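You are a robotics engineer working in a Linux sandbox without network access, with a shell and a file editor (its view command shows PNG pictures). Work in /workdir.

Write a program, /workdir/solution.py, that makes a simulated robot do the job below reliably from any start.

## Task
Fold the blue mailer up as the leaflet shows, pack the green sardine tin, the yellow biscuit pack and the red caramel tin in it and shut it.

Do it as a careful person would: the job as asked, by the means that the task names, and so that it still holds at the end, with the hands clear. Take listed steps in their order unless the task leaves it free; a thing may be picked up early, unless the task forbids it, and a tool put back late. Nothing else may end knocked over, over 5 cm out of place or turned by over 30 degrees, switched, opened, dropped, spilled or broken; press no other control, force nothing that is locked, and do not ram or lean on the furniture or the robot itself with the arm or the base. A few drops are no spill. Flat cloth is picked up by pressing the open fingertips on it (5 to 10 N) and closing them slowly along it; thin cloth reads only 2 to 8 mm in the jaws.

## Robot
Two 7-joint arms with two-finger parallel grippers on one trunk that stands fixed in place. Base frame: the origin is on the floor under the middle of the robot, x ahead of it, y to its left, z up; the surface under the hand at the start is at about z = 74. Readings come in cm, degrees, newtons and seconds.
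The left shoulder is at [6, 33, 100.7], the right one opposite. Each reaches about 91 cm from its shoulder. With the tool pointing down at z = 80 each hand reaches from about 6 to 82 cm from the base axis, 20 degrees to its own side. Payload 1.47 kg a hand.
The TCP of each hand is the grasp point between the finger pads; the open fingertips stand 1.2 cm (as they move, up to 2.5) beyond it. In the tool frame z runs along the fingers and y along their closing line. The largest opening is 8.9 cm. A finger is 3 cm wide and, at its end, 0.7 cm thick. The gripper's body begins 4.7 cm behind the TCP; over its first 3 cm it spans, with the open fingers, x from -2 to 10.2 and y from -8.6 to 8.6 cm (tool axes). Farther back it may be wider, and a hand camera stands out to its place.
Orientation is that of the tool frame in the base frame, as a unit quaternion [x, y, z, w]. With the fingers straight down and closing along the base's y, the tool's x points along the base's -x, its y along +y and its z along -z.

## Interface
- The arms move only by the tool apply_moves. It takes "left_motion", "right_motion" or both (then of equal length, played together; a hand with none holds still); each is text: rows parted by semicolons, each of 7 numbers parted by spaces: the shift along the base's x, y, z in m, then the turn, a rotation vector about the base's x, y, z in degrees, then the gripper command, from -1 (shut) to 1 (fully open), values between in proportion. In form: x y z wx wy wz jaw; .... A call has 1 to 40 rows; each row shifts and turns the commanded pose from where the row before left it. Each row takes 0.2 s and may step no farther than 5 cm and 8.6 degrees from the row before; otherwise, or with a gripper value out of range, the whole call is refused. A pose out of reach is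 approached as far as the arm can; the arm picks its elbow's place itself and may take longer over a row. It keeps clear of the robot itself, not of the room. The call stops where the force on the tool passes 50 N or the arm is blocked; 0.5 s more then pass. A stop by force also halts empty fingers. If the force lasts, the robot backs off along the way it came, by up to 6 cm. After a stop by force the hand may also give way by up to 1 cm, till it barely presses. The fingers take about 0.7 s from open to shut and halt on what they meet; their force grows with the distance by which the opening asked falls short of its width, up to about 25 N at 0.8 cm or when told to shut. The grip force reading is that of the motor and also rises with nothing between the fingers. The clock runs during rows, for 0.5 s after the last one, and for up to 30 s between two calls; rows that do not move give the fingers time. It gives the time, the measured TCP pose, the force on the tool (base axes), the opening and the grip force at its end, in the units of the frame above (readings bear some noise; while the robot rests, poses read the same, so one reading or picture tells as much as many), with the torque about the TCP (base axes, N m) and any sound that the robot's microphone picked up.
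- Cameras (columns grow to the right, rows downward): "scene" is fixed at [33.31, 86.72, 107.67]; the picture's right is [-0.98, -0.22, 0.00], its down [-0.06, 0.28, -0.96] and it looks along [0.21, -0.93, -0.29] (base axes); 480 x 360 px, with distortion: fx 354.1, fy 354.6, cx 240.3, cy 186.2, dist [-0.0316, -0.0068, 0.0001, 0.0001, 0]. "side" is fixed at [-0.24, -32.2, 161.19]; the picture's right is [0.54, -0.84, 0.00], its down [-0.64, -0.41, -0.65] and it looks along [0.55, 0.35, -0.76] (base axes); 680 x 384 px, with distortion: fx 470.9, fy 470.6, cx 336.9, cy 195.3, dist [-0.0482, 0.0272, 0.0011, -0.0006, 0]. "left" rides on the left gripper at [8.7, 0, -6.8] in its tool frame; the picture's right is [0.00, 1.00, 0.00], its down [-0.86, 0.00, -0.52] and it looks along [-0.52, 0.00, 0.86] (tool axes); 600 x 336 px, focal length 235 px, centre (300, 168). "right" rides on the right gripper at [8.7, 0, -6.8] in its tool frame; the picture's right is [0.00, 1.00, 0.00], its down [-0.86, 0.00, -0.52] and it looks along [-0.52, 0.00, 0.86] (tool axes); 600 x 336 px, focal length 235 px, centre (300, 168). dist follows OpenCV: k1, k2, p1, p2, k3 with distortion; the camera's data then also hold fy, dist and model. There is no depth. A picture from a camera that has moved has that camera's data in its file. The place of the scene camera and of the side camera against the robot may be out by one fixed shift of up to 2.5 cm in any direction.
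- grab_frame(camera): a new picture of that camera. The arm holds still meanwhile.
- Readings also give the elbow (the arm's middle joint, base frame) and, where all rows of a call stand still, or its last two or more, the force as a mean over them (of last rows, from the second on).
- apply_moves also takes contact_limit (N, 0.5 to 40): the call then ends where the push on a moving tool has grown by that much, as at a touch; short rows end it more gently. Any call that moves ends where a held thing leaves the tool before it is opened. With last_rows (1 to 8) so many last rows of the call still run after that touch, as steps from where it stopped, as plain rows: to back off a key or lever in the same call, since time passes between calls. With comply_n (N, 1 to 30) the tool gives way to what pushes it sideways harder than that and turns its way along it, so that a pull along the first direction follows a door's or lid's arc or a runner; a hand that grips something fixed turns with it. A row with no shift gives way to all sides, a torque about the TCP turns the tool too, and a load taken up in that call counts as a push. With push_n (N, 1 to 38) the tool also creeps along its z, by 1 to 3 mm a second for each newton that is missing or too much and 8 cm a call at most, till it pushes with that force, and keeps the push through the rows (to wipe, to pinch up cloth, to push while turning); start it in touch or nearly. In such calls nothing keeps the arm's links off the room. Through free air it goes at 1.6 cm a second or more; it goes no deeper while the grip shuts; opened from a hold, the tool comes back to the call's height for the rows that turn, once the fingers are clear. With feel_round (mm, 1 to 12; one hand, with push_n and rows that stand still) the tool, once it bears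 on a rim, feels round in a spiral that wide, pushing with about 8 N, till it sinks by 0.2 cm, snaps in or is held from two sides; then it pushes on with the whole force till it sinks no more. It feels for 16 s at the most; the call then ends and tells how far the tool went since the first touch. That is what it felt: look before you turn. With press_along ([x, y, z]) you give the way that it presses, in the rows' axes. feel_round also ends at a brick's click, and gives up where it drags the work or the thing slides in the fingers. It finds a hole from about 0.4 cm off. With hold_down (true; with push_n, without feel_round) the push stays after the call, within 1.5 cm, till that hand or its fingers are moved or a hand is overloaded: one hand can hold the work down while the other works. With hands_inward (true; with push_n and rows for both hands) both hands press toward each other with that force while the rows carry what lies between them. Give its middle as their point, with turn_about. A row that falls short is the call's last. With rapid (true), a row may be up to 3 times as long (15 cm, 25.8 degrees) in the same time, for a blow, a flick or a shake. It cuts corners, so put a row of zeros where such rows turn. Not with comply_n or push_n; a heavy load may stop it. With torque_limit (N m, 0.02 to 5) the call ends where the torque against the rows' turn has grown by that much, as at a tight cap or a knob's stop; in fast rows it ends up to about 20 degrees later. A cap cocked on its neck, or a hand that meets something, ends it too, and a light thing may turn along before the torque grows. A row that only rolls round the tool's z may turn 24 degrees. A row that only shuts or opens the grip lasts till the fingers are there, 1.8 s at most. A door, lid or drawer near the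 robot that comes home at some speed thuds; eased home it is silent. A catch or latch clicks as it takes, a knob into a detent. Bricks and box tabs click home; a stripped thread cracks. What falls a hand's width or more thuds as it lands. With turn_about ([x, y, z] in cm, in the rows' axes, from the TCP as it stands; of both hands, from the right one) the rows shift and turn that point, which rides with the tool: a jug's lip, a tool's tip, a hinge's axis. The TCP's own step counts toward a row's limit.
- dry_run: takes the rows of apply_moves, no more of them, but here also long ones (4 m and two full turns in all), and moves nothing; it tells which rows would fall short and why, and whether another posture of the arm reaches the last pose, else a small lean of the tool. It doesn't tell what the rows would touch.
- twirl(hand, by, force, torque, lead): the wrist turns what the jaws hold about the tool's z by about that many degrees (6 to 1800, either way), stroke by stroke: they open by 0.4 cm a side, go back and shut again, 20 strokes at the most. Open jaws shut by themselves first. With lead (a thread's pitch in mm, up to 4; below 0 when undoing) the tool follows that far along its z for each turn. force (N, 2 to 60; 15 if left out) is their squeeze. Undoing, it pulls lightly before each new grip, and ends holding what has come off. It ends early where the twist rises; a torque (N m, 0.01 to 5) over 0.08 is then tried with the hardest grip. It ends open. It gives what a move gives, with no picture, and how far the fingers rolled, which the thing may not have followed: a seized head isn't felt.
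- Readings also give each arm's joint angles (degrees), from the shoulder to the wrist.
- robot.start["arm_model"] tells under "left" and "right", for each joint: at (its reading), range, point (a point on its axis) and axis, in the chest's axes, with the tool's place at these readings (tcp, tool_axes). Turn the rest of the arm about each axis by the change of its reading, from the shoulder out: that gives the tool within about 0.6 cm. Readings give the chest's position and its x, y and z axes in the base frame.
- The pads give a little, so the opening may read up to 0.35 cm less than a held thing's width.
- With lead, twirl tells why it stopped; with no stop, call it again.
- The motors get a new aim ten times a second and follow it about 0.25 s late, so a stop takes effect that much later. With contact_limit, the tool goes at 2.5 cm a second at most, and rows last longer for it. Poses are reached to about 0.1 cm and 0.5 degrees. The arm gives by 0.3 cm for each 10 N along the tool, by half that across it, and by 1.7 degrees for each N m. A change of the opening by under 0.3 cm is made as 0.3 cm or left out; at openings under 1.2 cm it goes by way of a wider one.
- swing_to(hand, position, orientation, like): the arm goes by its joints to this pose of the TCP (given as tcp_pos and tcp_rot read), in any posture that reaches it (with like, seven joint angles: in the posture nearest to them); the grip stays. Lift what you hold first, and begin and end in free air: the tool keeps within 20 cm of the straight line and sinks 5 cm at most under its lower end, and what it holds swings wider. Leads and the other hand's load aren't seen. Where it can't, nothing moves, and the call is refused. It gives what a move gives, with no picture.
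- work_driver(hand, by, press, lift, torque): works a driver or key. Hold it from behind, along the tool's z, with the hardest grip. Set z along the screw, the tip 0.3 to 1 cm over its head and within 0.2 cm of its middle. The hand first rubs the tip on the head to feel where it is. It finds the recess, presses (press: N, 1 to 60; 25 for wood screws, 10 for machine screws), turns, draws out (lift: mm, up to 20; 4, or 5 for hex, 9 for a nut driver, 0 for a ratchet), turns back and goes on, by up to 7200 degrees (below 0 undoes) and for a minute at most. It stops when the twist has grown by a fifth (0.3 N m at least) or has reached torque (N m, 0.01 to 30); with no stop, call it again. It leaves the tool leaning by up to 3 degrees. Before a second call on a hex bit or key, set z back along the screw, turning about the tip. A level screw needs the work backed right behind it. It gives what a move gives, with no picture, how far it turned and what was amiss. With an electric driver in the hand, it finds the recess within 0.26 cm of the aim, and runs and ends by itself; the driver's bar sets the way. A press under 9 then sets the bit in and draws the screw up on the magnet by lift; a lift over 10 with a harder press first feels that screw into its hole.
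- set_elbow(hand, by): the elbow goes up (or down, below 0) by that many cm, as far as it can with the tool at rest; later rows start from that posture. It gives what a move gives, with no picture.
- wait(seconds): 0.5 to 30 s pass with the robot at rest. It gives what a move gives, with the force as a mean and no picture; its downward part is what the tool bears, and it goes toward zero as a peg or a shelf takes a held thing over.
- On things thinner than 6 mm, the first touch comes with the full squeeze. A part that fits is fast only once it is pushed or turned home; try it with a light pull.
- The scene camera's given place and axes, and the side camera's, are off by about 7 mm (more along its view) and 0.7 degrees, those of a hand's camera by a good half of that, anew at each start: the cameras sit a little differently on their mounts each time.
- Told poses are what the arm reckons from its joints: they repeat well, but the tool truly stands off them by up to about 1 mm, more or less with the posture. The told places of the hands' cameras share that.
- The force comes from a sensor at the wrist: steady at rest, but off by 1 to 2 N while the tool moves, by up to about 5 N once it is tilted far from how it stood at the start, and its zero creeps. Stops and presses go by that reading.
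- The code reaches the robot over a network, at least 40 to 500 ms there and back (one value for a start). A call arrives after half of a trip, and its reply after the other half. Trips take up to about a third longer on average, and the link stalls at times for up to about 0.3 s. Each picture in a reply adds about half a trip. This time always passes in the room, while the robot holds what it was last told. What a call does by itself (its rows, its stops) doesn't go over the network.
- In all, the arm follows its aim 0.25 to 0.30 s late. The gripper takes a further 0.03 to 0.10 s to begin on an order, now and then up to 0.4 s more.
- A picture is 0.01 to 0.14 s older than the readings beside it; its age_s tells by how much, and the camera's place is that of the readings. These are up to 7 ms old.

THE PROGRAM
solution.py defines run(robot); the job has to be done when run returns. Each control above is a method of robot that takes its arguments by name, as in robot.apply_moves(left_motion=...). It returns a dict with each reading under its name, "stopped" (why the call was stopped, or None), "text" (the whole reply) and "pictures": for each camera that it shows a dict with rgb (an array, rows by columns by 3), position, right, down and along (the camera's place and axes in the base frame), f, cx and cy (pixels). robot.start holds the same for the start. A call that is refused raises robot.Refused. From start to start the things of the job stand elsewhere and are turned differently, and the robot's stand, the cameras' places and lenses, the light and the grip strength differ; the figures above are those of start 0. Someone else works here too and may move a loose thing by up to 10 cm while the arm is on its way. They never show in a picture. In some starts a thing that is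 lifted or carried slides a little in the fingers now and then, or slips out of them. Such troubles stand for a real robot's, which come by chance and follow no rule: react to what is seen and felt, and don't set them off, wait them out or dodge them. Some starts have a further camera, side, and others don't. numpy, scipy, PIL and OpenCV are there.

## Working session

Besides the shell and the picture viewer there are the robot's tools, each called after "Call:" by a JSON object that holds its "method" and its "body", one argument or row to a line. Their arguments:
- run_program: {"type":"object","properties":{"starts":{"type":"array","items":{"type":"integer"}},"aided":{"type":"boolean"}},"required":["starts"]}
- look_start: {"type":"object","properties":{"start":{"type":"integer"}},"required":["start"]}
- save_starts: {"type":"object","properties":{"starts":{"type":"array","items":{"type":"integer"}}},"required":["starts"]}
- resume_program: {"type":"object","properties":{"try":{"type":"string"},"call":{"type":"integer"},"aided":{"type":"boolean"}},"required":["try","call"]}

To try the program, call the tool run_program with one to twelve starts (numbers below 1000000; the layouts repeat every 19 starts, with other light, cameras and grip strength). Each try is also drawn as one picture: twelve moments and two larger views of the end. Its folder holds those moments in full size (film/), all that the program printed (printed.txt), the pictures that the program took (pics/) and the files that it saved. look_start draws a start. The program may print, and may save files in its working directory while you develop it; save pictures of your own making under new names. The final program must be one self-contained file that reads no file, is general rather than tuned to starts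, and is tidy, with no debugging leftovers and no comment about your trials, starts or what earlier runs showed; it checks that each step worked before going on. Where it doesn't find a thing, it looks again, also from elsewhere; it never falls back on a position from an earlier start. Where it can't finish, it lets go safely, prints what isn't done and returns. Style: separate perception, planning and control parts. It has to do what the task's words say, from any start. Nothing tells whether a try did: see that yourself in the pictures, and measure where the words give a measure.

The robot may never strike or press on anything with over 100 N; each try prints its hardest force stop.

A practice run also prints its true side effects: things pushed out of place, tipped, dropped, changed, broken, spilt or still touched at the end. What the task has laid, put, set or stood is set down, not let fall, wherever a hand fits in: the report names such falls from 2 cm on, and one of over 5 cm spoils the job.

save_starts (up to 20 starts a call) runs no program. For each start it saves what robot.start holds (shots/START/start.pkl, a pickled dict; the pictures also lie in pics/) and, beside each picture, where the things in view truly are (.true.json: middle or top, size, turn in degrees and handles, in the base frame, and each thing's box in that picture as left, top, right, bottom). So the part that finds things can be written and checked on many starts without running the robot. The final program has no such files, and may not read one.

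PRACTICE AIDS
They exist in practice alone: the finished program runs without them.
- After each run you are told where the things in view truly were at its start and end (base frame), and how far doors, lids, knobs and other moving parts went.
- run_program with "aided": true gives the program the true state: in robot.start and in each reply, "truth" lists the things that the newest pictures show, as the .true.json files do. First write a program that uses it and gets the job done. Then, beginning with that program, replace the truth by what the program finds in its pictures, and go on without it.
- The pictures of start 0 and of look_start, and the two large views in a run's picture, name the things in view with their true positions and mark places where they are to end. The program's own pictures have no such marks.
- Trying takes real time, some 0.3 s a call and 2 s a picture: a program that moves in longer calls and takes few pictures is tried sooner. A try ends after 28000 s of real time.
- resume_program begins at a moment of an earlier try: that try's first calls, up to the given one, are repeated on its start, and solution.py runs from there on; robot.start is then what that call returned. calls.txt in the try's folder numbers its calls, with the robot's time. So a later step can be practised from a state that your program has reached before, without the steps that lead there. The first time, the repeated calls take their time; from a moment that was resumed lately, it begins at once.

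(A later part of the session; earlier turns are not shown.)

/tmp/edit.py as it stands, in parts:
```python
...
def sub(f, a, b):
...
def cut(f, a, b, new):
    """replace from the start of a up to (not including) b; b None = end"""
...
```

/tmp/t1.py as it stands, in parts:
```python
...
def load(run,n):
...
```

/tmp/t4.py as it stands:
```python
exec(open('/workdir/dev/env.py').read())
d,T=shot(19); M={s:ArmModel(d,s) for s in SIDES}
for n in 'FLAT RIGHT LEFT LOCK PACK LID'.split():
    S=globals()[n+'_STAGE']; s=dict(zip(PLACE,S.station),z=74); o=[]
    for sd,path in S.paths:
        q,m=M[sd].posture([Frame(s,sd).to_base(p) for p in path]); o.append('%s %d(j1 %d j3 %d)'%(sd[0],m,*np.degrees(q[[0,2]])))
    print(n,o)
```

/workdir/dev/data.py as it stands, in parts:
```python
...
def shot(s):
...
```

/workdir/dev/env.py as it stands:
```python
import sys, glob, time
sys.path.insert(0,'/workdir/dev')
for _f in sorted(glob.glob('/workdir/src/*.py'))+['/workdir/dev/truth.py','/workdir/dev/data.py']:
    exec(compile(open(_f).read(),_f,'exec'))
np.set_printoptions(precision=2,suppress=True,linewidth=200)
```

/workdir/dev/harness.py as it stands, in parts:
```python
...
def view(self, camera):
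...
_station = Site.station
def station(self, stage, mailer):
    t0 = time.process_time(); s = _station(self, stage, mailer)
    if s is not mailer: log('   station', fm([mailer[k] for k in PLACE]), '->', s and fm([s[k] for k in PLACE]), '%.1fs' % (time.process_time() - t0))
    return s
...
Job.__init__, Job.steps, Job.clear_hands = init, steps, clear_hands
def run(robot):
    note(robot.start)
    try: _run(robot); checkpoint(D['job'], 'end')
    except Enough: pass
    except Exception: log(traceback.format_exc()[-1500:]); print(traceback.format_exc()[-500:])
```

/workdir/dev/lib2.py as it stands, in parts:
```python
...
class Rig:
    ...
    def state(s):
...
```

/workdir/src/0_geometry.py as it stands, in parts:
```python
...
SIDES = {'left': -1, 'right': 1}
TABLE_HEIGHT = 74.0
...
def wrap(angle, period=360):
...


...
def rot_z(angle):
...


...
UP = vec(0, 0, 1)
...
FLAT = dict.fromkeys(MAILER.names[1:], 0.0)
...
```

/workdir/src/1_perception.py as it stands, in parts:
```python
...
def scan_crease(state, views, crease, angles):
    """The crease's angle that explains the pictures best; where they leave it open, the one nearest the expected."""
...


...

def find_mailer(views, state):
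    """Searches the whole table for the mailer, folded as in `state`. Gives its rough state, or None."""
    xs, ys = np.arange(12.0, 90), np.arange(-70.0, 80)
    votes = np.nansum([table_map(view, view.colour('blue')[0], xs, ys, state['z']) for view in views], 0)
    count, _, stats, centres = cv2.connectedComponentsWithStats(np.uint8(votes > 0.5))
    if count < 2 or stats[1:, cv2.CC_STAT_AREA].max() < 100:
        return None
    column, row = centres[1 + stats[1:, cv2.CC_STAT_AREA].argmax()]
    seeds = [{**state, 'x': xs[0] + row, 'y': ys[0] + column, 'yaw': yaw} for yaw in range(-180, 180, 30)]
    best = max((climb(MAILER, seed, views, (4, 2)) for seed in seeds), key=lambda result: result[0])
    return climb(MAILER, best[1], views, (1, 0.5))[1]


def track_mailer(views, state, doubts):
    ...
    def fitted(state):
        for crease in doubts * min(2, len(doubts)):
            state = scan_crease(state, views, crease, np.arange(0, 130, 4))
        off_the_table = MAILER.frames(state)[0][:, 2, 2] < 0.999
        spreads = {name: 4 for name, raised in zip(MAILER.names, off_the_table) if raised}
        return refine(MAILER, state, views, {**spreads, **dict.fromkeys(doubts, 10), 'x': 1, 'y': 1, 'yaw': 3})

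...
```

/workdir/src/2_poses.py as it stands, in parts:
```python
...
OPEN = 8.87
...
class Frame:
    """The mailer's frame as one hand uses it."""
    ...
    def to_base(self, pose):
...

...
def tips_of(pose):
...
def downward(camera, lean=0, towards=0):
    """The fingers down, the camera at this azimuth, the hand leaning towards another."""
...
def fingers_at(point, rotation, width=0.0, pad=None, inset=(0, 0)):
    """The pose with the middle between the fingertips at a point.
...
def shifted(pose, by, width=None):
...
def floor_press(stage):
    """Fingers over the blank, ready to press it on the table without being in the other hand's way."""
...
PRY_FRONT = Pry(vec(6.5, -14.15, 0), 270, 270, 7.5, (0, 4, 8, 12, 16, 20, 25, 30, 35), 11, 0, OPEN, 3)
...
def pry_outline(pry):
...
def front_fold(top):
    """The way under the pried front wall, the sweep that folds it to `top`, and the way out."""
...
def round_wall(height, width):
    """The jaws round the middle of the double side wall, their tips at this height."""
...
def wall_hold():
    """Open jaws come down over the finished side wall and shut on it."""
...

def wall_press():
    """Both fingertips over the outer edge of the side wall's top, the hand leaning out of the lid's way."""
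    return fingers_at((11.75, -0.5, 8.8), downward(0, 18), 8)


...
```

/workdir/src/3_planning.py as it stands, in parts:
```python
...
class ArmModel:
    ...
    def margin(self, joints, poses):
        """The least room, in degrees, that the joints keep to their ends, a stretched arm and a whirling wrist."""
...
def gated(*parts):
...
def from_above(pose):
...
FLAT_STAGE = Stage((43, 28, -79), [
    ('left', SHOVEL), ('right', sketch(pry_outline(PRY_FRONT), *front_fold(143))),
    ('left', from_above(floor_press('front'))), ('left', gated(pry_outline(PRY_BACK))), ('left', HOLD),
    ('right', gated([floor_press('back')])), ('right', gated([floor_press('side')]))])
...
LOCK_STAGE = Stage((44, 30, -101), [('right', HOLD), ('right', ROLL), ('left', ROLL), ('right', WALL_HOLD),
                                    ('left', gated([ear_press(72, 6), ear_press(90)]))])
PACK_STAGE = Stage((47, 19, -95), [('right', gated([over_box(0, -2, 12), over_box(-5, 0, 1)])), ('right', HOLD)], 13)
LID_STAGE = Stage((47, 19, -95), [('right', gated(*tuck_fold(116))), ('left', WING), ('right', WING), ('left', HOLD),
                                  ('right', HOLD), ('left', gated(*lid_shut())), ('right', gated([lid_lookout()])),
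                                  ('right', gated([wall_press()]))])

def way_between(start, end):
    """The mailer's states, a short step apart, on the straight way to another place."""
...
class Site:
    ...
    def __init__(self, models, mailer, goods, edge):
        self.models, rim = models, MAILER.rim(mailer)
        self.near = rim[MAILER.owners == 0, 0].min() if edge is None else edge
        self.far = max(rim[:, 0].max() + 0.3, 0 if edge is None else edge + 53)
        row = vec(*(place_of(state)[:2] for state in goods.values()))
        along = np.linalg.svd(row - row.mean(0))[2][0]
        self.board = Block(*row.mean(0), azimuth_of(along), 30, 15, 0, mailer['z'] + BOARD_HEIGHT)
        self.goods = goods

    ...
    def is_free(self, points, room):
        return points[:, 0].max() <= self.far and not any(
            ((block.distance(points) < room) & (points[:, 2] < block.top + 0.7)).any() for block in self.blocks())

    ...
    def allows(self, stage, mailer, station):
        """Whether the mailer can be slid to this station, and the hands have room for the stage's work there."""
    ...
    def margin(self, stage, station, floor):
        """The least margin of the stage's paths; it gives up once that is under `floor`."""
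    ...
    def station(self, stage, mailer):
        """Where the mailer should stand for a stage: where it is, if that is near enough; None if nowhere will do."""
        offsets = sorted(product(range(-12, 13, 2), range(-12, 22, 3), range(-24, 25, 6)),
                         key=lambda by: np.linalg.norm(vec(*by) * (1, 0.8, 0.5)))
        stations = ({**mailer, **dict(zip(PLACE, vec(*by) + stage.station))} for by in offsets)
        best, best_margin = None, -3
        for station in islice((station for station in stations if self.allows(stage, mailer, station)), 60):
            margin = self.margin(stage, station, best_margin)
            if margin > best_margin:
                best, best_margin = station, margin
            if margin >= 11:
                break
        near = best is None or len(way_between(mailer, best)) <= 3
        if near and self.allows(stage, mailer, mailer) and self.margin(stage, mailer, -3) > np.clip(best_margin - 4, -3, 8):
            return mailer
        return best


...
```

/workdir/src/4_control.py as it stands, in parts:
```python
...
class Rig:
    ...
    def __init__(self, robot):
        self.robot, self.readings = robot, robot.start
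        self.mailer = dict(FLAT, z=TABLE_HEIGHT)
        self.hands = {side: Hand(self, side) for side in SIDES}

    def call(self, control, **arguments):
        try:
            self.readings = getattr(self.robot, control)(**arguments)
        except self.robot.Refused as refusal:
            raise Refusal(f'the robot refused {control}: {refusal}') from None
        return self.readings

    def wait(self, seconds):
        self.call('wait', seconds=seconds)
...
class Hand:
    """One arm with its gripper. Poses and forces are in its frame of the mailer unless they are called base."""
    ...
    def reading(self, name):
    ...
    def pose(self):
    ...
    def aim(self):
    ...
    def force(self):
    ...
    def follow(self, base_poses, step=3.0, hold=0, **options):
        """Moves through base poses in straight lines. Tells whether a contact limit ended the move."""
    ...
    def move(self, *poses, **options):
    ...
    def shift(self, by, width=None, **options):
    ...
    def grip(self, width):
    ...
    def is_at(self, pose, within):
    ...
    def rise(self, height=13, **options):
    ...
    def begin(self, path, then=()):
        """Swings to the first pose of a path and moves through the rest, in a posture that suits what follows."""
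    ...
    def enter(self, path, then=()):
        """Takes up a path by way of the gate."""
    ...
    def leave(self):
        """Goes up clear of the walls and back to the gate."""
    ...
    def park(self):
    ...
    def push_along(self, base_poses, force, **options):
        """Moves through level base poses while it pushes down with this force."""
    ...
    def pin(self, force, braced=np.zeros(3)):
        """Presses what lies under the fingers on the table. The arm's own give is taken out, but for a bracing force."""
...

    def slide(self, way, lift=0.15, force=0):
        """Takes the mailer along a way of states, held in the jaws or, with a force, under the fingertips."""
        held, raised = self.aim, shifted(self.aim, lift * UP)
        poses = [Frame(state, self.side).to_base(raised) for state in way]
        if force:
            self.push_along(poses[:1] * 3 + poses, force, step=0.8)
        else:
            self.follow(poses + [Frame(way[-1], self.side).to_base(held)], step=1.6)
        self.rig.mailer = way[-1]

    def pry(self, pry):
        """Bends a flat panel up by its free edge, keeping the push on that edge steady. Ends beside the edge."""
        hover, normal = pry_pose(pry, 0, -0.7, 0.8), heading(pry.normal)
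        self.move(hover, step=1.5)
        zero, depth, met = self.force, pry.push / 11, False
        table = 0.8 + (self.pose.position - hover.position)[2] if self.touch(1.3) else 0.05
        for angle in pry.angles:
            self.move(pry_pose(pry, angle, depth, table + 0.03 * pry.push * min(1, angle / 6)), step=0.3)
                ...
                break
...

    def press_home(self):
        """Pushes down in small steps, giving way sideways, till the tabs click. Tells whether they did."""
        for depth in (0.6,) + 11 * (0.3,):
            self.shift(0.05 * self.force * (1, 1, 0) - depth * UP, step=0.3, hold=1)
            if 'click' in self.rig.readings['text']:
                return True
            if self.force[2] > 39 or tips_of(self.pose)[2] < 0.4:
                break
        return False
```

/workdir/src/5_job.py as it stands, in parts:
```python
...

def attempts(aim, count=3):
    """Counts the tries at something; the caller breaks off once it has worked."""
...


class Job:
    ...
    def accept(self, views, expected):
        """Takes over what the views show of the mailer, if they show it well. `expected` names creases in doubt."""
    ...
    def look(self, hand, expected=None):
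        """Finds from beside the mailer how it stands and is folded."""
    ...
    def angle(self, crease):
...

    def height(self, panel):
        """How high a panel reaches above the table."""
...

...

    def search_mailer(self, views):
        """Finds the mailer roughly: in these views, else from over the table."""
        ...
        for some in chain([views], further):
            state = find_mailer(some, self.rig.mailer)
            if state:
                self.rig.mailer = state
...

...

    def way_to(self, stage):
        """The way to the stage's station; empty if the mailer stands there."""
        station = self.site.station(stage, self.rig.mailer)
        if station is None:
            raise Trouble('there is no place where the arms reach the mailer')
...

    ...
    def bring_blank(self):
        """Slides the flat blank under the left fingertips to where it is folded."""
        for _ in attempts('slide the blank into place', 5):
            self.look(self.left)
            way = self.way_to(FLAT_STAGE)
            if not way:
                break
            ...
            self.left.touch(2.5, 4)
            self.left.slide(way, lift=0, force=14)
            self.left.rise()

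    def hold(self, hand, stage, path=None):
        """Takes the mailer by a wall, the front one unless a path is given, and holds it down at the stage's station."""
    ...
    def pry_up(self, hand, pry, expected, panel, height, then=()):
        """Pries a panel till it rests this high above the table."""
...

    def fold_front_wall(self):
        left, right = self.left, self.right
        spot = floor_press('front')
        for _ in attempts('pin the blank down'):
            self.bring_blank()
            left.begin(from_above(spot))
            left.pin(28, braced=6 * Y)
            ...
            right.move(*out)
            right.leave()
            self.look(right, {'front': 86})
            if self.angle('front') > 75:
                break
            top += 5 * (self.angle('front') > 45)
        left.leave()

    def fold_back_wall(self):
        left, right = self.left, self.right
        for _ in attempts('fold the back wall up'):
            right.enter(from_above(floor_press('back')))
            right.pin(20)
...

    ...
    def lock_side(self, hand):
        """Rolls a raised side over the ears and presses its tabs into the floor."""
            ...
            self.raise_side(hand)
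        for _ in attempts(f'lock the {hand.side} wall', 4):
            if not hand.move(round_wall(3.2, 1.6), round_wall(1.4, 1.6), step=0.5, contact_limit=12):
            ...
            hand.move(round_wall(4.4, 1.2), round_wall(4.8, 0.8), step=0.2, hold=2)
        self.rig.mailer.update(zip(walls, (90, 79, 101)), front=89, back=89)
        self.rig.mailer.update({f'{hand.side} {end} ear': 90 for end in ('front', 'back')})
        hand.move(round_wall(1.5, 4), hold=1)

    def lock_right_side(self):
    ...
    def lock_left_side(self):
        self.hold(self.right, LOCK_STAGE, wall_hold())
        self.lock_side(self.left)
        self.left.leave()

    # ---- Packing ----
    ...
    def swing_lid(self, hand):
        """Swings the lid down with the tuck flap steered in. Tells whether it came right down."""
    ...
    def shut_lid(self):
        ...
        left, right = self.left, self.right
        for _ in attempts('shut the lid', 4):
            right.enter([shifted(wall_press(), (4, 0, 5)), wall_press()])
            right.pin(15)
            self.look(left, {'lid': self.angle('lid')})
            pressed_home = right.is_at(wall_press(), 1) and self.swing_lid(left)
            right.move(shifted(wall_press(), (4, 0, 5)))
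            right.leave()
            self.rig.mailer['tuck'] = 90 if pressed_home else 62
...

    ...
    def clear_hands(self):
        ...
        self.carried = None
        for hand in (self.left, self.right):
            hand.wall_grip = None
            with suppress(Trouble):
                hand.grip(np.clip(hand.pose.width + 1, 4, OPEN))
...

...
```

```bash
cd /workdir; cat dev/edit.py; cat > /tmp/e1.py <<'EOF'
exec(open('/workdir/dev/edit.py').read())
# perception
sub(P, "            state = scan_crease(state, views, crease, np.arange(0, 130, 4))\n",
       "            state = scan_crease(state, views, crease, np.arange(0, 104, 4))\n")
# poses
sub(O, '''def wall_press():
    """Both fingertips over the outer edge of the side wall's top, the hand leaning out of the lid's way."""
    return fingers_at((11.75, -0.5, 8.8), downward(0, 18), 8)
''', '''def wall_press(lean=27):
    """Both fingertips on their way to the outer edge of the side wall's top, the hand leaning out of the lid's way."""
    return [fingers_at(point, downward(0, lean), 8) for point in ((15.7, -0.5, 13.8), (11.7, -0.5, 8.8))]
''')
# planning
sub(N, "('right', gated([wall_press()]))])", "('right', gated(wall_press()))])")
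sub(N, "        return points[:, 0].max() <= self.far and not any(", "        return points[:, 0].max() <= self.far + 0.5 - room and not any(")
sub(N, '''    def station(self, stage, mailer):
        """Where the mailer should stand for a stage: where it is, if that is near enough; None if nowhere will do."""
''', '''    def station(self, stage, mailer, lenience=0):
        """Where the mailer should stand for a stage: where it is, if that is near enough; None if nowhere will do."""
''')
sub(N, '''        near = best is None or len(way_between(mailer, best)) <= 3
        if near and self.allows(stage, mailer, mailer) and self.margin(stage, mailer, -3) > np.clip(best_margin - 4, -3, 8):
            return mailer
        return best
''', '''        near = best is None or len(way_between(mailer, best)) <= 3 + lenience // 2
        enough = max(-3, min(8, best_margin - 4) - 1.5 * lenience)
        if near and self.allows(stage, mailer, mailer) and self.margin(stage, mailer, enough) > enough:
            return mailer
        return best
''')
# control
sub(C, "        self.hands = {side: Hand(self, side) for side in SIDES}\n", "        self.hands = {side: Hand(self, side) for side in SIDES}\n        self.clicks = 0\n")
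sub(C, "        return self.readings\n\n    def wait", "        self.clicks += self.readings['text'].count('click')\n        return self.readings\n\n    def wait")
cut(C, "    def slide(self, way, lift=0.15, force=0):", "    def pry(self, pry):", '''    def carried_along(self, way, lift):
        """The base poses that keep the hand where it is on the mailer while that goes a way."""
        return [Frame(state, self.side).to_base(shifted(self.aim, lift * UP)) for state in way]

    def slide(self, way):
        """Takes the mailer along a way of states in the jaws."""
        self.follow(self.carried_along(way, 0.15) + self.carried_along(way[-1:], 0), step=1.6)
        self.rig.mailer = way[-1]

    def drag(self, way):
        """Takes the blank along a way of states under the fingertips. It lags in a turn, so they turn a little more."""
        poses, lag = self.carried_along(way, 0), np.clip(wrap(way[-1]['yaw'] - way[0]['yaw']), -4, 4)
        beyond = poses[-1]._replace(rotation=rot_z(lag) @ poses[-1].rotation)
        self.push_along(poses[:1] * 3 + poses + [beyond], 14, step=0.8)
        self.rig.mailer = way[-1]

''')
s = open(C).read()
s = s[:s.index("    def press_home(self):")] + '''    def press_home(self):
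        """Pushes down in small steps, giving way sideways, till both tabs click or the push is as hard as it may be."""
        both = self.rig.clicks + 2
        for depth in (0.6,) + 15 * (0.3,):
            self.shift(0.05 * self.force * (1, 1, 0) - depth * UP, step=0.3, hold=1)
            if self.rig.clicks >= both or self.force[2] > 43:
                break

    def back_off(self):
        """Frees the hand from whatever it was at and parks it."""
        self.wall_grip = None
        if self.reading('finger_force') > 5 and self.pose.width > 0.1:
            self.grip(min(OPEN, self.pose.width + 2))
        if tips_of(self.pose)[2] < 20:
            self.shift(-8 * self.aim.rotation[:, 2], step=1.5)
        self.rise(24, step=1.5)
        self.park()
'''
open(C, 'w').write(s)
# job
sub(J, '''    def way_to(self, stage):
        """The way to the stage's station; empty if the mailer stands there."""
        station = self.site.station(stage, self.rig.mailer)
''', '''    def way_to(self, stage, lenience=0):
        """The way to the stage's station; empty if the mailer stands there."""
        station = self.site.station(stage, self.rig.mailer, lenience)
''')
sub(J, '''        for _ in attempts('slide the blank into place', 5):
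            self.look(self.left)
            way = self.way_to(FLAT_STAGE)
''', '''        for attempt in attempts('slide the blank into place', 6):
            self.look(self.left)
            way = self.way_to(FLAT_STAGE, attempt)
''')
sub(J, "            self.left.slide(way, lift=0, force=14)\n", "            self.left.drag(way)\n")
cut(J, "    def fold_front_wall(self):", "    def fold_back_wall(self):", '''    def pin_blank(self):
        spot = floor_press('front')
        for _ in attempts('pin the blank down'):
            self.bring_blank()
            self.left.begin(from_above(spot))
            self.left.pin(28, braced=6 * Y)
            self.look(self.right)
            if self.left.is_at(spot, 2):
                break
            self.left.rise()

    def fold_front_wall(self):
        if self.angle('front') > STANDING:
            return
        self.pin_blank()
        right = self.right
        for attempt in attempts('fold the front wall up'):
            entry, arc, out = front_fold(143 + 3 * attempt)
            self.pry_up(right, PRY_FRONT, {'front': 12}, 'front', 1.1, entry + arc)
            if tips_of(right.aim)[2] > 12:
                right.enter(pry_outline(PRY_FRONT)[:1], entry + arc)
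                right.move(shifted(pry_outline(PRY_FRONT)[0], -7 * UP))
            right.move(*entry)
            right.move(*arc, step=1)
            self.rig.wait(15)
            right.move(*out)
            right.leave()
            self.look(right, {'front': 84})
            if self.angle('front') > STANDING:
                break
        self.left.leave()

''')
sub(J, '''        for _ in attempts('fold the back wall up'):
            right.enter(''', '''        for _ in attempts('fold the back wall up', 4):
            if self.angle('back') > STANDING:
                break
            right.enter(''')
sub(J, '''            right.leave()
            if self.angle('back') > 60:
                break
            self.look(right)
''', '''            right.leave()
''')
cut(J, "        for _ in attempts(f'lock the {hand.side} wall', 4):", "        self.rig.mailer.update(zip(walls, (90, 79, 101))", '''        clicks = self.rig.clicks
        for _ in attempts(f'lock the {hand.side} wall', 6):
            if not hand.move(round_wall(3.2, 1.6), round_wall(1.4, 1.6), step=0.5, contact_limit=22):
                hand.grip(0.8)
                hand.press_home()
            if self.rig.clicks == clicks:
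                hand.move(round_wall(3.6, hand.pose.width + 0.5), step=0.6)
            if self.rig.clicks > clicks:
                break
            hand.move(round_wall(4.4, 1.2), round_wall(4.8, 0.8), step=0.2, hold=2)
''')
sub(J, "        hand.move(round_wall(1.5, 4), hold=1)\n", "        hand.move(round_wall(max(1.5, tips_of(hand.pose)[2]), 4), hold=1)\n")
sub(J, '''        left, right = self.left, self.right
        self.hold(right, LOCK_STAGE)
''', '''        left, right = self.left, self.right
        if self.is_locked('right'):
            return
        self.hold(right, LOCK_STAGE)
''')
sub(J, '''        self.hold(self.right, LOCK_STAGE, wall_hold())
        self.lock_side(self.left)
        self.left.leave()
''', '''        if not self.is_locked('left'):
            self.hold(self.right, LOCK_STAGE, wall_hold())
            self.lock_side(self.left)
            self.left.leave()
''')
sub(J, '''    def height(self, panel):''', '''    def is_locked(self, side):
        return self.angle(f'{side} wall top') > 55

    def height(self, panel):''')
sub(J, '''        for _ in attempts('shut the lid', 4):
            right.enter([shifted(wall_press(), (4, 0, 5)), wall_press()])
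            right.pin(15)
            self.look(left, {'lid': self.angle('lid')})
            pressed_home = right.is_at(wall_press(), 1) and self.swing_lid(left)
            right.move(shifted(wall_press(), (4, 0, 5)))
''', '''        for attempt in attempts('shut the lid', 4):
            beside, on_wall = wall_press(27 + 3 * attempt)
            right.enter([beside, on_wall])
            right.pin(15)
            self.look(left, {'lid': self.angle('lid')})
            pressed_home = right.is_at(on_wall, 1) and self.swing_lid(left)
            right.move(beside)
''')
cut(J, "        for hand in (self.left, self.right):\n            hand.wall_grip = None\n            with suppress", "def run(robot):", '''        for hand in sorted((self.left, self.right), key=lambda hand: bool(hand.wall_grip)):
            for _ in range(2):
                with suppress(Trouble):
                    hand.back_off()
                    break

    def take_stock(self):
        """Finds after a setback where the mailer stands, and how far the creases that are still free are folded."""
        if not self.site:
            return
        views = [self.rig.view(camera) for camera in ('left', 'right')]
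        if not self.accept(views, {}):
            self.search_mailer(views + [self.rig.view('scene')])
        for hand in (self.left, self.right):
            creases = ['lid'] if self.is_locked('right') else ['front', 'back']
            creases += [] if self.is_locked(hand.side) else [f'{hand.side} outer wall', f'{hand.side} inner wall']
            self.look(hand, {crease: self.angle(crease) for crease in creases})


''')
sub(J, "def attempts(aim, count=3):", "STANDING = 58\n\n\ndef attempts(aim, count=3):")
EOF
python3 /tmp/e1.py; grep -n "station" dev/harness.py | head; python3 /tmp/t4.py
```

```text
import re
def sub(f, a, b):
    s = open(f).read(); assert s.count(a) == 1, (f, a, s.count(a)); open(f, 'w').write(s.replace(a, b))
def cut(f, a, b, new):
    """replace from the start of a up to (not including) b; b None = end"""
    s = open(f).read(); assert s.count(a) == 1, (f, a, s.count(a)); i = s.index(a); j = len(s) if b is None else s.index(b, i)
    open(f, 'w').write(s[:i] + new + s[j:])
G, P, O, N, C, J = ['/workdir/src/' + n for n in ('0_geometry.py', '1_perception.py', '2_poses.py', '3_planning.py', '4_control.py', '5_job.py')]
86:_station = Site.station
87:def station(self, stage, mailer):
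88:    t0 = time.process_time(); s = _station(self, stage, mailer)
89:    if s is not mailer: log('   station', fm([mailer[k] for k in PLACE]), '->', s and fm([s[k] for k in PLACE]), '%.1fs' % (time.process_time() - t0))
91:Site.station = station
FLAT ['l 28(j1 -66 j3 0)', 'r 14(j1 82 j3 -24)', 'l 38(j1 -12 j3 0)', 'l 35(j1 -39 j3 0)', 'l 17(j1 -39 j3 0)', 'r 38(j1 36 j3 0)', 'r 49(j1 46 j3 0)']
RIGHT ['l 23(j1 -37 j3 0)', 'r 22(j1 37 j3 24)', 'r 16(j1 72 j3 -5)']
LEFT ['r 14(j1 82 j3 -24)', 'l 12(j1 -64 j3 24)', 'l 31(j1 -53 j3 0)']
LOCK ['r 11(j1 59 j3 0)', 'r 23(j1 30 j3 24)', 'l 22(j1 18 j3 -64)', 'r 33(j1 59 j3 0)', 'l 40(j1 -36 j3 0)']
PACK ['r 14(j1 43 j3 0)', 'r 26(j1 43 j3 0)']
LID ['r 19(j1 0 j3 0)', 'l 15(j1 -1 j3 -24)', 'r 25(j1 38 j3 0)', 'l 29(j1 -21 j3 0)', 'r 26(j1 43 j3 0)', 'l 25(j1 -21 j3 0)', 'r 27(j1 43 j3 0)', 'r 32(j1 33 j3 0)']
```

```bash
cd /workdir; cat > /tmp/e2.py <<'EOF'
exec(open('/workdir/dev/edit.py').read())
sub(P, '''def find_mailer(views, state):
    """Searches the whole table for the mailer, folded as in `state`. Gives its rough state, or None."""''',
'''def find_mailer(views, state, sweep):
    """Searches the whole table for the mailer, folded as in `state` and turned from it by up to `sweep`.

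    Gives its rough state, or None.
    """''')
sub(P, "'yaw': yaw} for yaw in range(-180, 180, 30)]", "'yaw': state['yaw'] + turn}\n             for turn in range(-sweep, sweep + 1, 30)]")
sub(J, "    def search_mailer(self, views):", "    def search_mailer(self, views, sweep=180):")
sub(J, "            state = find_mailer(some, self.rig.mailer)\n", "            state = find_mailer(some, self.rig.mailer, sweep)\n")
sub(J, "self.search_mailer(views + [self.rig.view('scene')])", "self.search_mailer(views + [self.rig.view('scene')], sweep=60)")
sub(C, "dict(FLAT, z=TABLE_HEIGHT)", "dict(FLAT, z=TABLE_HEIGHT, yaw=0.0)")
sub('/workdir/dev/harness.py', "def station(self, stage, mailer):\n    t0 = time.process_time(); s = _station(self, stage, mailer)", "def station(self, stage, mailer, lenience=0):\n    t0 = time.process_time(); s = _station(self, stage, mailer, lenience)")
EOF
python3 /tmp/e2.py; ls dev /tmp/*.py | tr '\n' ' '; python3 - <<'EOF'
exec(open('/workdir/dev/env.py').read())
d,T=shot(19)
for k,t in T.items():
    if 'mailer ' not in k: print(k,{a:b for a,b in t.items() if a not in('name','box')})
EOF
```

```text
/tmp/all.py /tmp/diag.py /tmp/e1.py /tmp/e2.py /tmp/edges.py /tmp/edit.py /tmp/f.py /tmp/f2.py /tmp/lay.py /tmp/m.py /tmp/plan.py /tmp/rec.py /tmp/st.py /tmp/st2.py /tmp/t.py /tmp/t1.py /tmp/t2.py /tmp/t3.py /tmp/t4.py /tmp/t5.py /tmp/t6.py /tmp/t7.py  dev: data.py edges.pkl edit.py env.py goods.py harness.py ik1.py kin.py lib0.py lib1.py lib2.py rect.py show.py steps.py topdown.py truth.py blue mailer {'centre': [38.5, 15.3, 74.1], 'size': [21.6, 13.3, 0.3], 'yaw': -113.0, 'tilt': 0, 'foot_top_z': [74.0, 74.3]}
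green sardine tin {'centre': [56.5, -39.9, 76.0], 'size': [10.2, 5.6, 2.0], 'yaw': 23.0, 'tilt': 0, 'foot_top_z': [75.0, 77.0]}
yellow biscuit pack {'centre': [52.7, -31.2, 76.0], 'size': [11.0, 5.0, 2.0], 'yaw': 23.0, 'tilt': 0, 'foot_top_z': [75.0, 77.0]}
red caramel tin {'centre': [49.1, -22.6, 76.0], 'size': [5.5, 5.5, 2.0], 'yaw': 23.0, 'tilt': 0, 'foot_top_z': [75.0, 77.0]}
goods board {'centre': [52.6, -30.7, 74.5], 'size': [15.0, 30.0, 1.0], 'yaw': 23.0, 'tilt': 0, 'foot_top_z': [74.0, 75.0]}
```

```bash
cd /workdir; cat /tmp/plan.py | head -40; python3 - <<'EOF'
exec(open('/workdir/dev/env.py').read())
import pickle
print(pickle.load(open('/workdir/dev/edges.pkl','rb')))
for s in range(19,38):
    d,T=shot(s); print(s%19, [ (k,t['centre'],t['size'],t['yaw']) for k,t in T.items() if 'mailer' not in k and not any(w in k for w in ('tin','pack','board'))])
EOF
```

```text
exec(open('/workdir/dev/env.py').read())
EDGES=pickle.load(open('/workdir/dev/edges.pkl','rb'))
d,T=shot(0); M={s:ArmModel(d,s) for s in SIDES}
def setup(s):
    d,T=shot(s); st={**FLAT,**true_state(T)}
    goods={g:dict(x=T[g.name]['centre'][0],y=T[g.name]['centre'][1],z=75,yaw=T[g.name]['yaw']) for g in GOODS}
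    return st,Site(M,st,goods,EDGES[s])
seq=[('F',FLAT_STAGE,{}),('R',RIGHT_STAGE,{'front':90,'back':73}),('L',LEFT_STAGE,{'right front ear':80,'right back ear':80,'right outer wall':27,'right inner wall':20}),
 ('K',LOCK_STAGE,{'left front ear':80,'left back ear':80,'left outer wall':27,'left inner wall':20}),('P',PACK_STAGE,{'back':90,'left wing':90,**{f'{s} {k}':v for s in SIDES for k,v in (('outer wall',90),('wall top',79),('inner wall',101))}}),('S',SHUT_STAGE,{})]
for s in map(int,sys.argv[1:]):
    st,site=setup(s); out='%2d e%.0f (%.0f,%.0f,%.0f)'%(s,EDGES[s],st['x'],st['y'],st['yaw']); t0=time.time()
    for n,stage,ch in seq:
        st={**st,**ch}; to=site.station(stage,st)
        if to is None: out+=' %s:NONE'%n; continue
        out+=' %s:%s%.0f'%(n,'' if to is st else '(%.0f,%.0f,%.0f)'%(to['x'],to['y'],to['yaw']),site.margin(stage,to,-99)); st=to
    print(out,'%.0fs'%(time.time()-t0),flush=True)
{0: 22, 1: 22, 2: 22, 3: 27, 4: 22, 5: 25, 6: 22, 7: 35, 8: 31.5, 9: 25.5, 10: 22, 11: 28.5, 12: 27, 13: 26.5, 14: 27.5, 15: 23, 16: 22, 17: 27, 18: 22}
0 []
1 []
2 []
3 []
4 []
5 []
6 []
7 []
8 []
9 []
10 []
11 []
12 []
13 []
14 []
15 []
16 []
17 []
18 []
```

```bash
cd /workdir; python3 - <<'EOF'
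exec(open('/workdir/dev/edit.py').read())
sub(N, "<= self.far + 0.5 - room and", "<= self.far - 0.8 * room and")
sub(N, "rim[:, 0].max() + 0.3, 0 if", "rim[:, 0].max() + 0.5, 0 if")
s=open('/tmp/plan.py').read().replace("SHUT_STAGE","LID_STAGE")
open('/workdir/dev/plan.py','w').write(s)
EOF
nproc; for g in "0 1 2 3 4" "5 6 7 8 9" "10 11 12 13 14" "15 16 17 18"; do OMP_NUM_THREADS=1 python3 dev/plan.py $g 2>&1 | cut -c1-170 & done; wait; ls shots | tr '\n' ' '
```

```text
2
15 e23 (42,25,-64) F:(41,28,-79)12 R:(43,31,-104)17 L:(44,30,-99)12 K:15 P:(47,19,-95)15 S:16 8s
16 e22 (40,12,-122) F:(39,34,-79)11 R:(43,31,-104)17 L:(44,30,-99)12 K:15 P:(47,19,-95)15 S:16 15s
17 e27 (52,27,-112) F:(43,28,-79)15 R:(43,31,-104)17 L:(44,30,-99)12 K:15 P:(47,19,-95)15 S:16 8s
18 e22 (43,20,-117) F:(41,31,-79)13 R:(43,31,-104)17 L:(44,30,-99)12 K:15 P:(47,19,-95)15 S:16 8s
10 e22 (42,24,-114) F:(41,28,-79)12 R:(43,31,-104)17 L:(44,30,-99)12 K:15 P:(47,19,-95)15 S:16 8s
11 e28 (44,18,-114) F:(43,28,-79)15 R:(43,31,-104)17 L:(44,30,-99)12 K:15 P:(47,19,-95)15 S:16 9s
12 e27 (50,25,-59) F:(43,28,-79)15 R:(43,31,-104)17 L:(44,30,-99)12 K:15 P:(43,22,-95)14 S:(47,19,-95)16 11s
13 e26 (40,16,-86) F:(43,28,-79)15 R:(43,31,-104)17 L:(44,30,-99)12 K:15 P:(47,19,-95)15 S:16 9s
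14 e28 (42,27,-110) F:(43,28,-79)15 R:(43,31,-104)17 L:(44,30,-99)12 K:15 P:(47,19,-95)15 S:16 7s
 0 e22 (39,15,-113) F:(39,34,-79)11 R:(43,31,-104)17 L:(44,30,-99)12 K:15 P:(47,19,-95)15 S:16 14s
 1 e22 (34,29,-95) F:(39,34,-79)11 R:(43,31,-104)17 L:(44,30,-99)12 K:15 P:(45,19,-95)20 S:15 14s
 2 e22 (37,22,-106) F:(39,34,-79)11 R:(43,31,-104)17 L:(44,30,-99)12 K:15 P:(47,19,-95)15 S:16 14s
 3 e27 (46,15,-42) F:(43,28,-79)15 R:(43,31,-104)17 L:(44,30,-99)12 K:15 P:(47,19,-95)15 S:16 5s
 4 e22 (45,2,-125) F:(41,28,-79)12 R:(43,31,-104)17 L:(44,30,-99)12 K:15 P:(47,19,-95)15 S:16 4s
 5 e25 (39,23,-72) F:(41,28,-79)12 R:(43,31,-104)17 L:(44,30,-99)12 K:15 P:(47,19,-95)15 S:16 9s
 6 e22 (45,34,-109) F:(41,34,-79)12 R:(43,31,-104)17 L:(44,30,-99)12 K:15 P:(45,22,-77)13 S:(47,19,-95)16 29s
 7 e35 (54,21,-96) F:(45,28,-79)18 R:(45,31,-104)19 L:9 K:9 P:(47,19,-95)15 S:16 6s
 8 e32 (49,23,-125) F:(43,28,-79)15 R:(43,31,-104)17 L:(44,30,-99)12 K:15 P:(47,19,-95)15 S:16 4s
 9 e26 (44,11,-110) F:(43,28,-79)15 R:(43,31,-104)17 L:(44,30,-99)12 K:15 P:(47,19,-95)15 S:16 4s
0 1 10 11 12 13 14 15 16 17 18 19 2 20 21 22 23 24 25 26 27 28 29 3 30 31 32 33 34 35 36 37 38 4 5 6 7 8 9 
```

```bash
cd /workdir; ./B; ls dev/extra.py 2>/dev/null
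```

```text
(no output)
```

Call:
{"method": "run_program", "body": {
  "starts": [1,4,9,10,11,12,13,14,15,16,17,18],
  "aided": true
}}

```text
start 1: the program ran to its end; ended at 1310 s after 528 calls; force stops 0; side effects: none; picture: runs/068_start1/film.png
truly, at the start (base frame, cm): blue mailer middle [34.1, 29.2, 74.1], turned -95.0 degrees; green sardine tin middle [55.8, -9.6, 76.0], turned 99.0 degrees; blue mailer inside top [34.5, 29.1, 74.3], turned -95.0 degrees; yellow biscuit pack middle [46.4, -11.1, 76.0], turned 99.0 degrees; red caramel tin middle [37.2, -12.5, 76.0], turned 99.0 degrees; goods board middle [45.9, -11.1, 74.5], turned 99.0 degrees; blue mailer left lid wing middle [55.8, 39.9, 74.2], turned to 0.0 degrees (shut 90.0, open 0.0); blue mailer lid middle [54.7, 27.4, 74.1], turned to 0.0 degrees (shut 90.0, open 0.0); blue mailer left back ear middle [45.5, 41.8, 74.1], turned to 0.0 degrees (shut 90.0, open 0.0); blue mailer back wall middle [44.5, 28.3, 74.1], turned to 0.0 degrees (shut 90.0, open 0.0); blue mailer tuck flap middle [64.5, 26.6, 74.2], turned to -0.0 degrees (shut 90.0, open 0.0); blue mailer left outer wall middle [35.4, 43.7, 74.1], turned to 0.0 degrees (shut 90.0, open 0.0); blue mailer right lid wing middle [53.7, 14.9, 74.1], turned to 0.0 degrees (shut 90.0, open 0.0); blue mailer left wall top middle [35.7, 47.8, 74.1], turned to 0.0 degrees (shut 90.0, open 0.0); blue mailer right inner wall middle [32.2, 6.5, 74.1], turned to 0.0 degrees (shut 90.0, open 0.0); blue mailer right back ear middle [43.2, 14.8, 74.1], turned to 0.0 degrees (shut 90.0, open 0.0)
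truly, at the end (base frame, cm): blue mailer middle [47.2, 19.1, 74.1], turned -95.0 degrees; green sardine tin middle [46.7, 13.7, 75.3], turned 172.0 degrees; blue mailer inside top [47.6, 19.0, 74.3], turned -95.0 degrees; yellow biscuit pack middle [47.9, 25.0, 75.3], turned 175.0 degrees; red caramel tin middle [47.5, 19.2, 75.3], turned 113.0 degrees; goods board middle [45.9, -11.1, 74.5], turned 99.0 degrees; blue mailer right wall top middle [46.2, 8.6, 81.7], turned to 77.3 degrees (shut 90.0, open 0.0); blue mailer left wall top middle [48.2, 29.5, 81.7], turned to 79.2 degrees (shut 90.0, open 0.0); blue mailer left front ear middle [44.6, 29.9, 77.8], turned to 89.6 degrees (shut 90.0, open 0.0); blue mailer right outer wall middle [46.2, 8.3, 77.9], turned to 89.8 degrees (shut 90.0, open 0.0); blue mailer right front ear middle [42.6, 8.9, 77.8], turned to 89.6 degrees (shut 90.0, open 0.0); blue mailer left outer wall middle [48.3, 29.9, 77.9], turned to 89.7 degrees (shut 90.0, open 0.0); blue mailer right inner wall middle [46.3, 9.0, 78.1], turned to 102.0 degrees (shut 90.0, open 0.0); blue mailer right lid wing middle [46.3, 9.5, 78.7], turned to 92.3 degrees (shut 90.0, open 0.0); blue mailer left inner wall middle [48.2, 29.2, 78.1], turned to 100.2 degrees (shut 90.0, open 0.0); blue mailer left lid wing middle [48.1, 28.6, 78.7], turned to 92.9 degrees (shut 90.0, open 0.0)
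truly, parts that move: blue mailer left lid wing turns from 90 (shut) to 0 (open) degrees: 0 at the start, -0.5 to 163.3 on the way, 92.9 at the end; blue mailer lid turns from 90 (shut) to 0 (open) degrees: 0 at the start, -8.5 to 89.6 on the way, 89.6 at the end; blue mailer left back ear turns from 90 (shut) to 0 (open) degrees: 0 at the start, -4.6 to 140.8 on the way, 89.6 at the end; blue mailer back wall turns from 90 (shut) to 0 (open) degrees: 0 at the start, 0 to 91 on the way, 91 at the end; blue mailer tuck flap turns from 90 (shut) to 0 (open) degrees: -0 at the start, -0.1 to 113.9 on the way, 90.1 at the end; blue mailer left outer wall turns from 90 (shut) to 0 (open) degrees: 0 at the start, 0 to 90.4 on the way, 89.7 at the end; blue mailer right lid wing turns from 90 (shut) to 0 (open) degrees: 0 at the start, -17 to 162.9 on the way, 92.3 at the end; blue mailer left wall top turns from 90 (shut) to 0 (open) degrees: 0 at the start, 0 to 80.5 on the way, 79.2 at the end
Setback: the right arm cannot reach.
Setback: the right arm cannot reach.
The mailer is folded, packed and shut.

start 4: the program ran to its end; ended at 1062 s after 458 calls; force stops 0; side effects: none; picture: runs/068_start4/film.png
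truly, at the start (base frame, cm): blue mailer middle [45.2, 1.8, 74.1], turned -125.0 degrees; green sardine tin middle [35.4, -43.0, 76.0], turned -53.0 degrees; blue mailer inside top [45.5, 1.6, 74.3], turned -125.0 degrees; yellow biscuit pack middle [43.0, -37.3, 76.0], turned -53.0 degrees; red caramel tin middle [50.4, -31.7, 76.0], turned -53.0 degrees; blue mailer front wall middle [36.7, 7.8, 74.1], turned to 0.0 degrees (shut 90.0, open 0.0); blue mailer back wall middle [53.7, -4.2, 74.1], turned to -0.0 degrees (shut 90.0, open 0.0); blue mailer left outer wall middle [53.6, 13.7, 74.1], turned to 0.0 degrees (shut 90.0, open 0.0); blue mailer left front ear middle [44.6, 18.8, 74.1], turned to -0.0 degrees (shut 90.0, open 0.0); goods board middle [43.4, -37.0, 74.5], turned -53.0 degrees; blue mailer left back ear middle [61.4, 6.9, 74.1], turned to 0.0 degrees (shut 90.0, open 0.0); blue mailer left wall top middle [56.0, 17.1, 74.1], turned to 0.0 degrees (shut 90.0, open 0.0); blue mailer right outer wall middle [36.8, -10.1, 74.1], turned to 0.0 degrees (shut 90.0, open 0.0); blue mailer right front ear middle [29.0, -3.3, 74.1], turned to -0.0 degrees (shut 90.0, open 0.0); blue mailer right back ear middle [45.8, -15.1, 74.1], turned to 0.0 degrees (shut 90.0, open 0.0); blue mailer left inner wall middle [58.3, 20.4, 74.1], turned to 0.0 degrees (shut 90.0, open 0.0)
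truly, at the end (base frame, cm): blue mailer middle [47.5, 19.2, 74.1], turned -96.0 degrees; green sardine tin middle [47.5, 13.6, 75.3], turned -4.0 degrees; blue mailer inside top [47.9, 19.1, 74.3], turned -96.0 degrees; yellow biscuit pack middle [48.2, 24.7, 75.3], turned -4.0 degrees; red caramel tin middle [47.7, 19.5, 75.3], turned -38.0 degrees; goods board middle [43.4, -37.0, 74.5], turned -53.0 degrees; blue mailer right wall top middle [46.5, 8.7, 81.7], turned to 78.3 degrees (shut 90.0, open 0.0); blue mailer left wall top middle [48.6, 29.6, 81.7], turned to 87.6 degrees (shut 90.0, open 0.0); blue mailer right outer wall middle [46.4, 8.4, 77.9], turned to 89.7 degrees (shut 90.0, open 0.0); blue mailer right front ear middle [42.8, 9.1, 77.8], turned to 89.6 degrees (shut 90.0, open 0.0); blue mailer left front ear middle [44.9, 30.0, 77.8], turned to 89.6 degrees (shut 90.0, open 0.0); blue mailer right inner wall middle [46.5, 9.1, 78.1], turned to 101.1 degrees (shut 90.0, open 0.0); blue mailer right lid wing middle [46.6, 9.6, 78.7], turned to 91.8 degrees (shut 90.0, open 0.0); blue mailer left outer wall middle [48.6, 30.0, 77.9], turned to 89.6 degrees (shut 90.0, open 0.0); blue mailer right back ear middle [50.0, 8.3, 77.7], turned to 89.6 degrees (shut 90.0, open 0.0); blue mailer left inner wall middle [48.5, 29.2, 78.0], turned to 91.8 degrees (shut 90.0, open 0.0)
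truly, parts that move: blue mailer front wall turns from 90 (shut) to 0 (open) degrees: 0 at the start, 0 to 137.5 on the way, 89.3 at the end; blue mailer back wall turns from 90 (shut) to 0 (open) degrees: -0 at the start, -0 to 91 on the way, 91 at the end; blue mailer left outer wall turns from 90 (shut) to 0 (open) degrees: 0 at the start, 0 to 90.4 on the way, 89.6 at the end; blue mailer left front ear turns from 90 (shut) to 0 (open) degrees: -0 at the start, -5.2 to 140.6 on the way, 89.6 at the end; blue mailer left back ear turns from 90 (shut) to 0 (open) degrees: 0 at the start, -5.3 to 141.5 on the way, 89.6 at the end; blue mailer left wall top turns from 90 (shut) to 0 (open) degrees: 0 at the start, 0 to 88 on the way, 87.6 at the end; blue mailer right outer wall turns from 90 (shut) to 0 (open) degrees: 0 at the start, 0 to 90.4 on the way, 89.7 at the end; blue mailer right front ear turns from 90 (shut) to 0 (open) degrees: -0 at the start, -5.2 to 140.3 on the way, 89.6 at the end
The mailer is folded, packed and shut.

start 9: the program ran to its end; ended at 979 s after 453 calls; force stops 0; side effects: none; picture: runs/068_start9/film.png
truly, at the start (base frame, cm): blue mailer middle [44.1, 11.0, 74.1], turned -110.0 degrees; green sardine tin middle [65.4, -26.4, 76.0], turned 127.0 degrees; blue mailer inside top [44.5, 10.9, 74.3], turned -110.0 degrees; yellow biscuit pack middle [57.9, -32.2, 76.0], turned 127.0 degrees; red caramel tin middle [50.5, -37.8, 76.0], turned 127.0 degrees; goods board middle [57.5, -32.5, 74.5], turned 127.0 degrees; blue mailer back wall middle [53.9, 7.5, 74.1], turned to -0.0 degrees (shut 90.0, open 0.0); blue mailer front wall middle [34.3, 14.6, 74.1], turned to 0.0 degrees (shut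 90.0, open 0.0); blue mailer right outer wall middle [39.1, -2.7, 74.1], turned to 0.0 degrees (shut 90.0, open 0.0); blue mailer right back ear middle [49.2, -5.2, 74.1], turned to 0.0 degrees (shut 90.0, open 0.0); blue mailer left outer wall middle [49.0, 24.8, 74.1], turned to 0.0 degrees (shut 90.0, open 0.0); blue mailer left back ear middle [58.3, 20.3, 74.1], turned to 0.0 degrees (shut 90.0, open 0.0); blue mailer right front ear middle [29.8, 1.8, 74.1], turned to -0.0 degrees (shut 90.0, open 0.0); blue mailer right wall top middle [37.7, -6.5, 74.1], turned to 0.0 degrees (shut 90.0, open 0.0); blue mailer lid middle [63.5, 4.0, 74.1], turned to 0.0 degrees (shut 90.0, open 0.0); blue mailer left front ear middle [39.0, 27.2, 74.1], turned to -0.0 degrees (shut 90.0, open 0.0)
truly, at the end (base frame, cm): blue mailer middle [47.1, 19.2, 74.1], turned -95.0 degrees; green sardine tin middle [47.1, 13.7, 75.3], turned 175.0 degrees; blue mailer inside top [47.5, 19.2, 74.3], turned -95.0 degrees; yellow biscuit pack middle [47.5, 25.2, 75.3], turned 174.0 degrees; red caramel tin middle [47.1, 19.5, 75.3], turned 162.0 degrees; goods board middle [57.5, -32.5, 74.5], turned 127.0 degrees; blue mailer right wall top middle [46.1, 8.8, 81.7], turned to 78.1 degrees (shut 90.0, open 0.0); blue mailer left wall top middle [48.1, 29.7, 81.7], turned to 78.8 degrees (shut 90.0, open 0.0); blue mailer left front ear middle [44.4, 30.0, 77.8], turned to 89.6 degrees (shut 90.0, open 0.0); blue mailer right outer wall middle [46.1, 8.4, 77.9], turned to 89.7 degrees (shut 90.0, open 0.0); blue mailer right front ear middle [42.4, 9.1, 77.8], turned to 89.6 degrees (shut 90.0, open 0.0); blue mailer left outer wall middle [48.1, 30.0, 77.9], turned to 89.7 degrees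 (shut 90.0, open 0.0); blue mailer right inner wall middle [46.1, 9.1, 78.1], turned to 101.3 degrees (shut 90.0, open 0.0); blue mailer right lid wing middle [46.2, 9.7, 78.6], turned to 91.5 degrees (shut 90.0, open 0.0); blue mailer left inner wall middle [48.0, 29.3, 78.1], turned to 100.5 degrees (shut 90.0, open 0.0); blue mailer left lid wing middle [48.0, 28.7, 78.6], turned to 93.8 degrees (shut 90.0, open 0.0)
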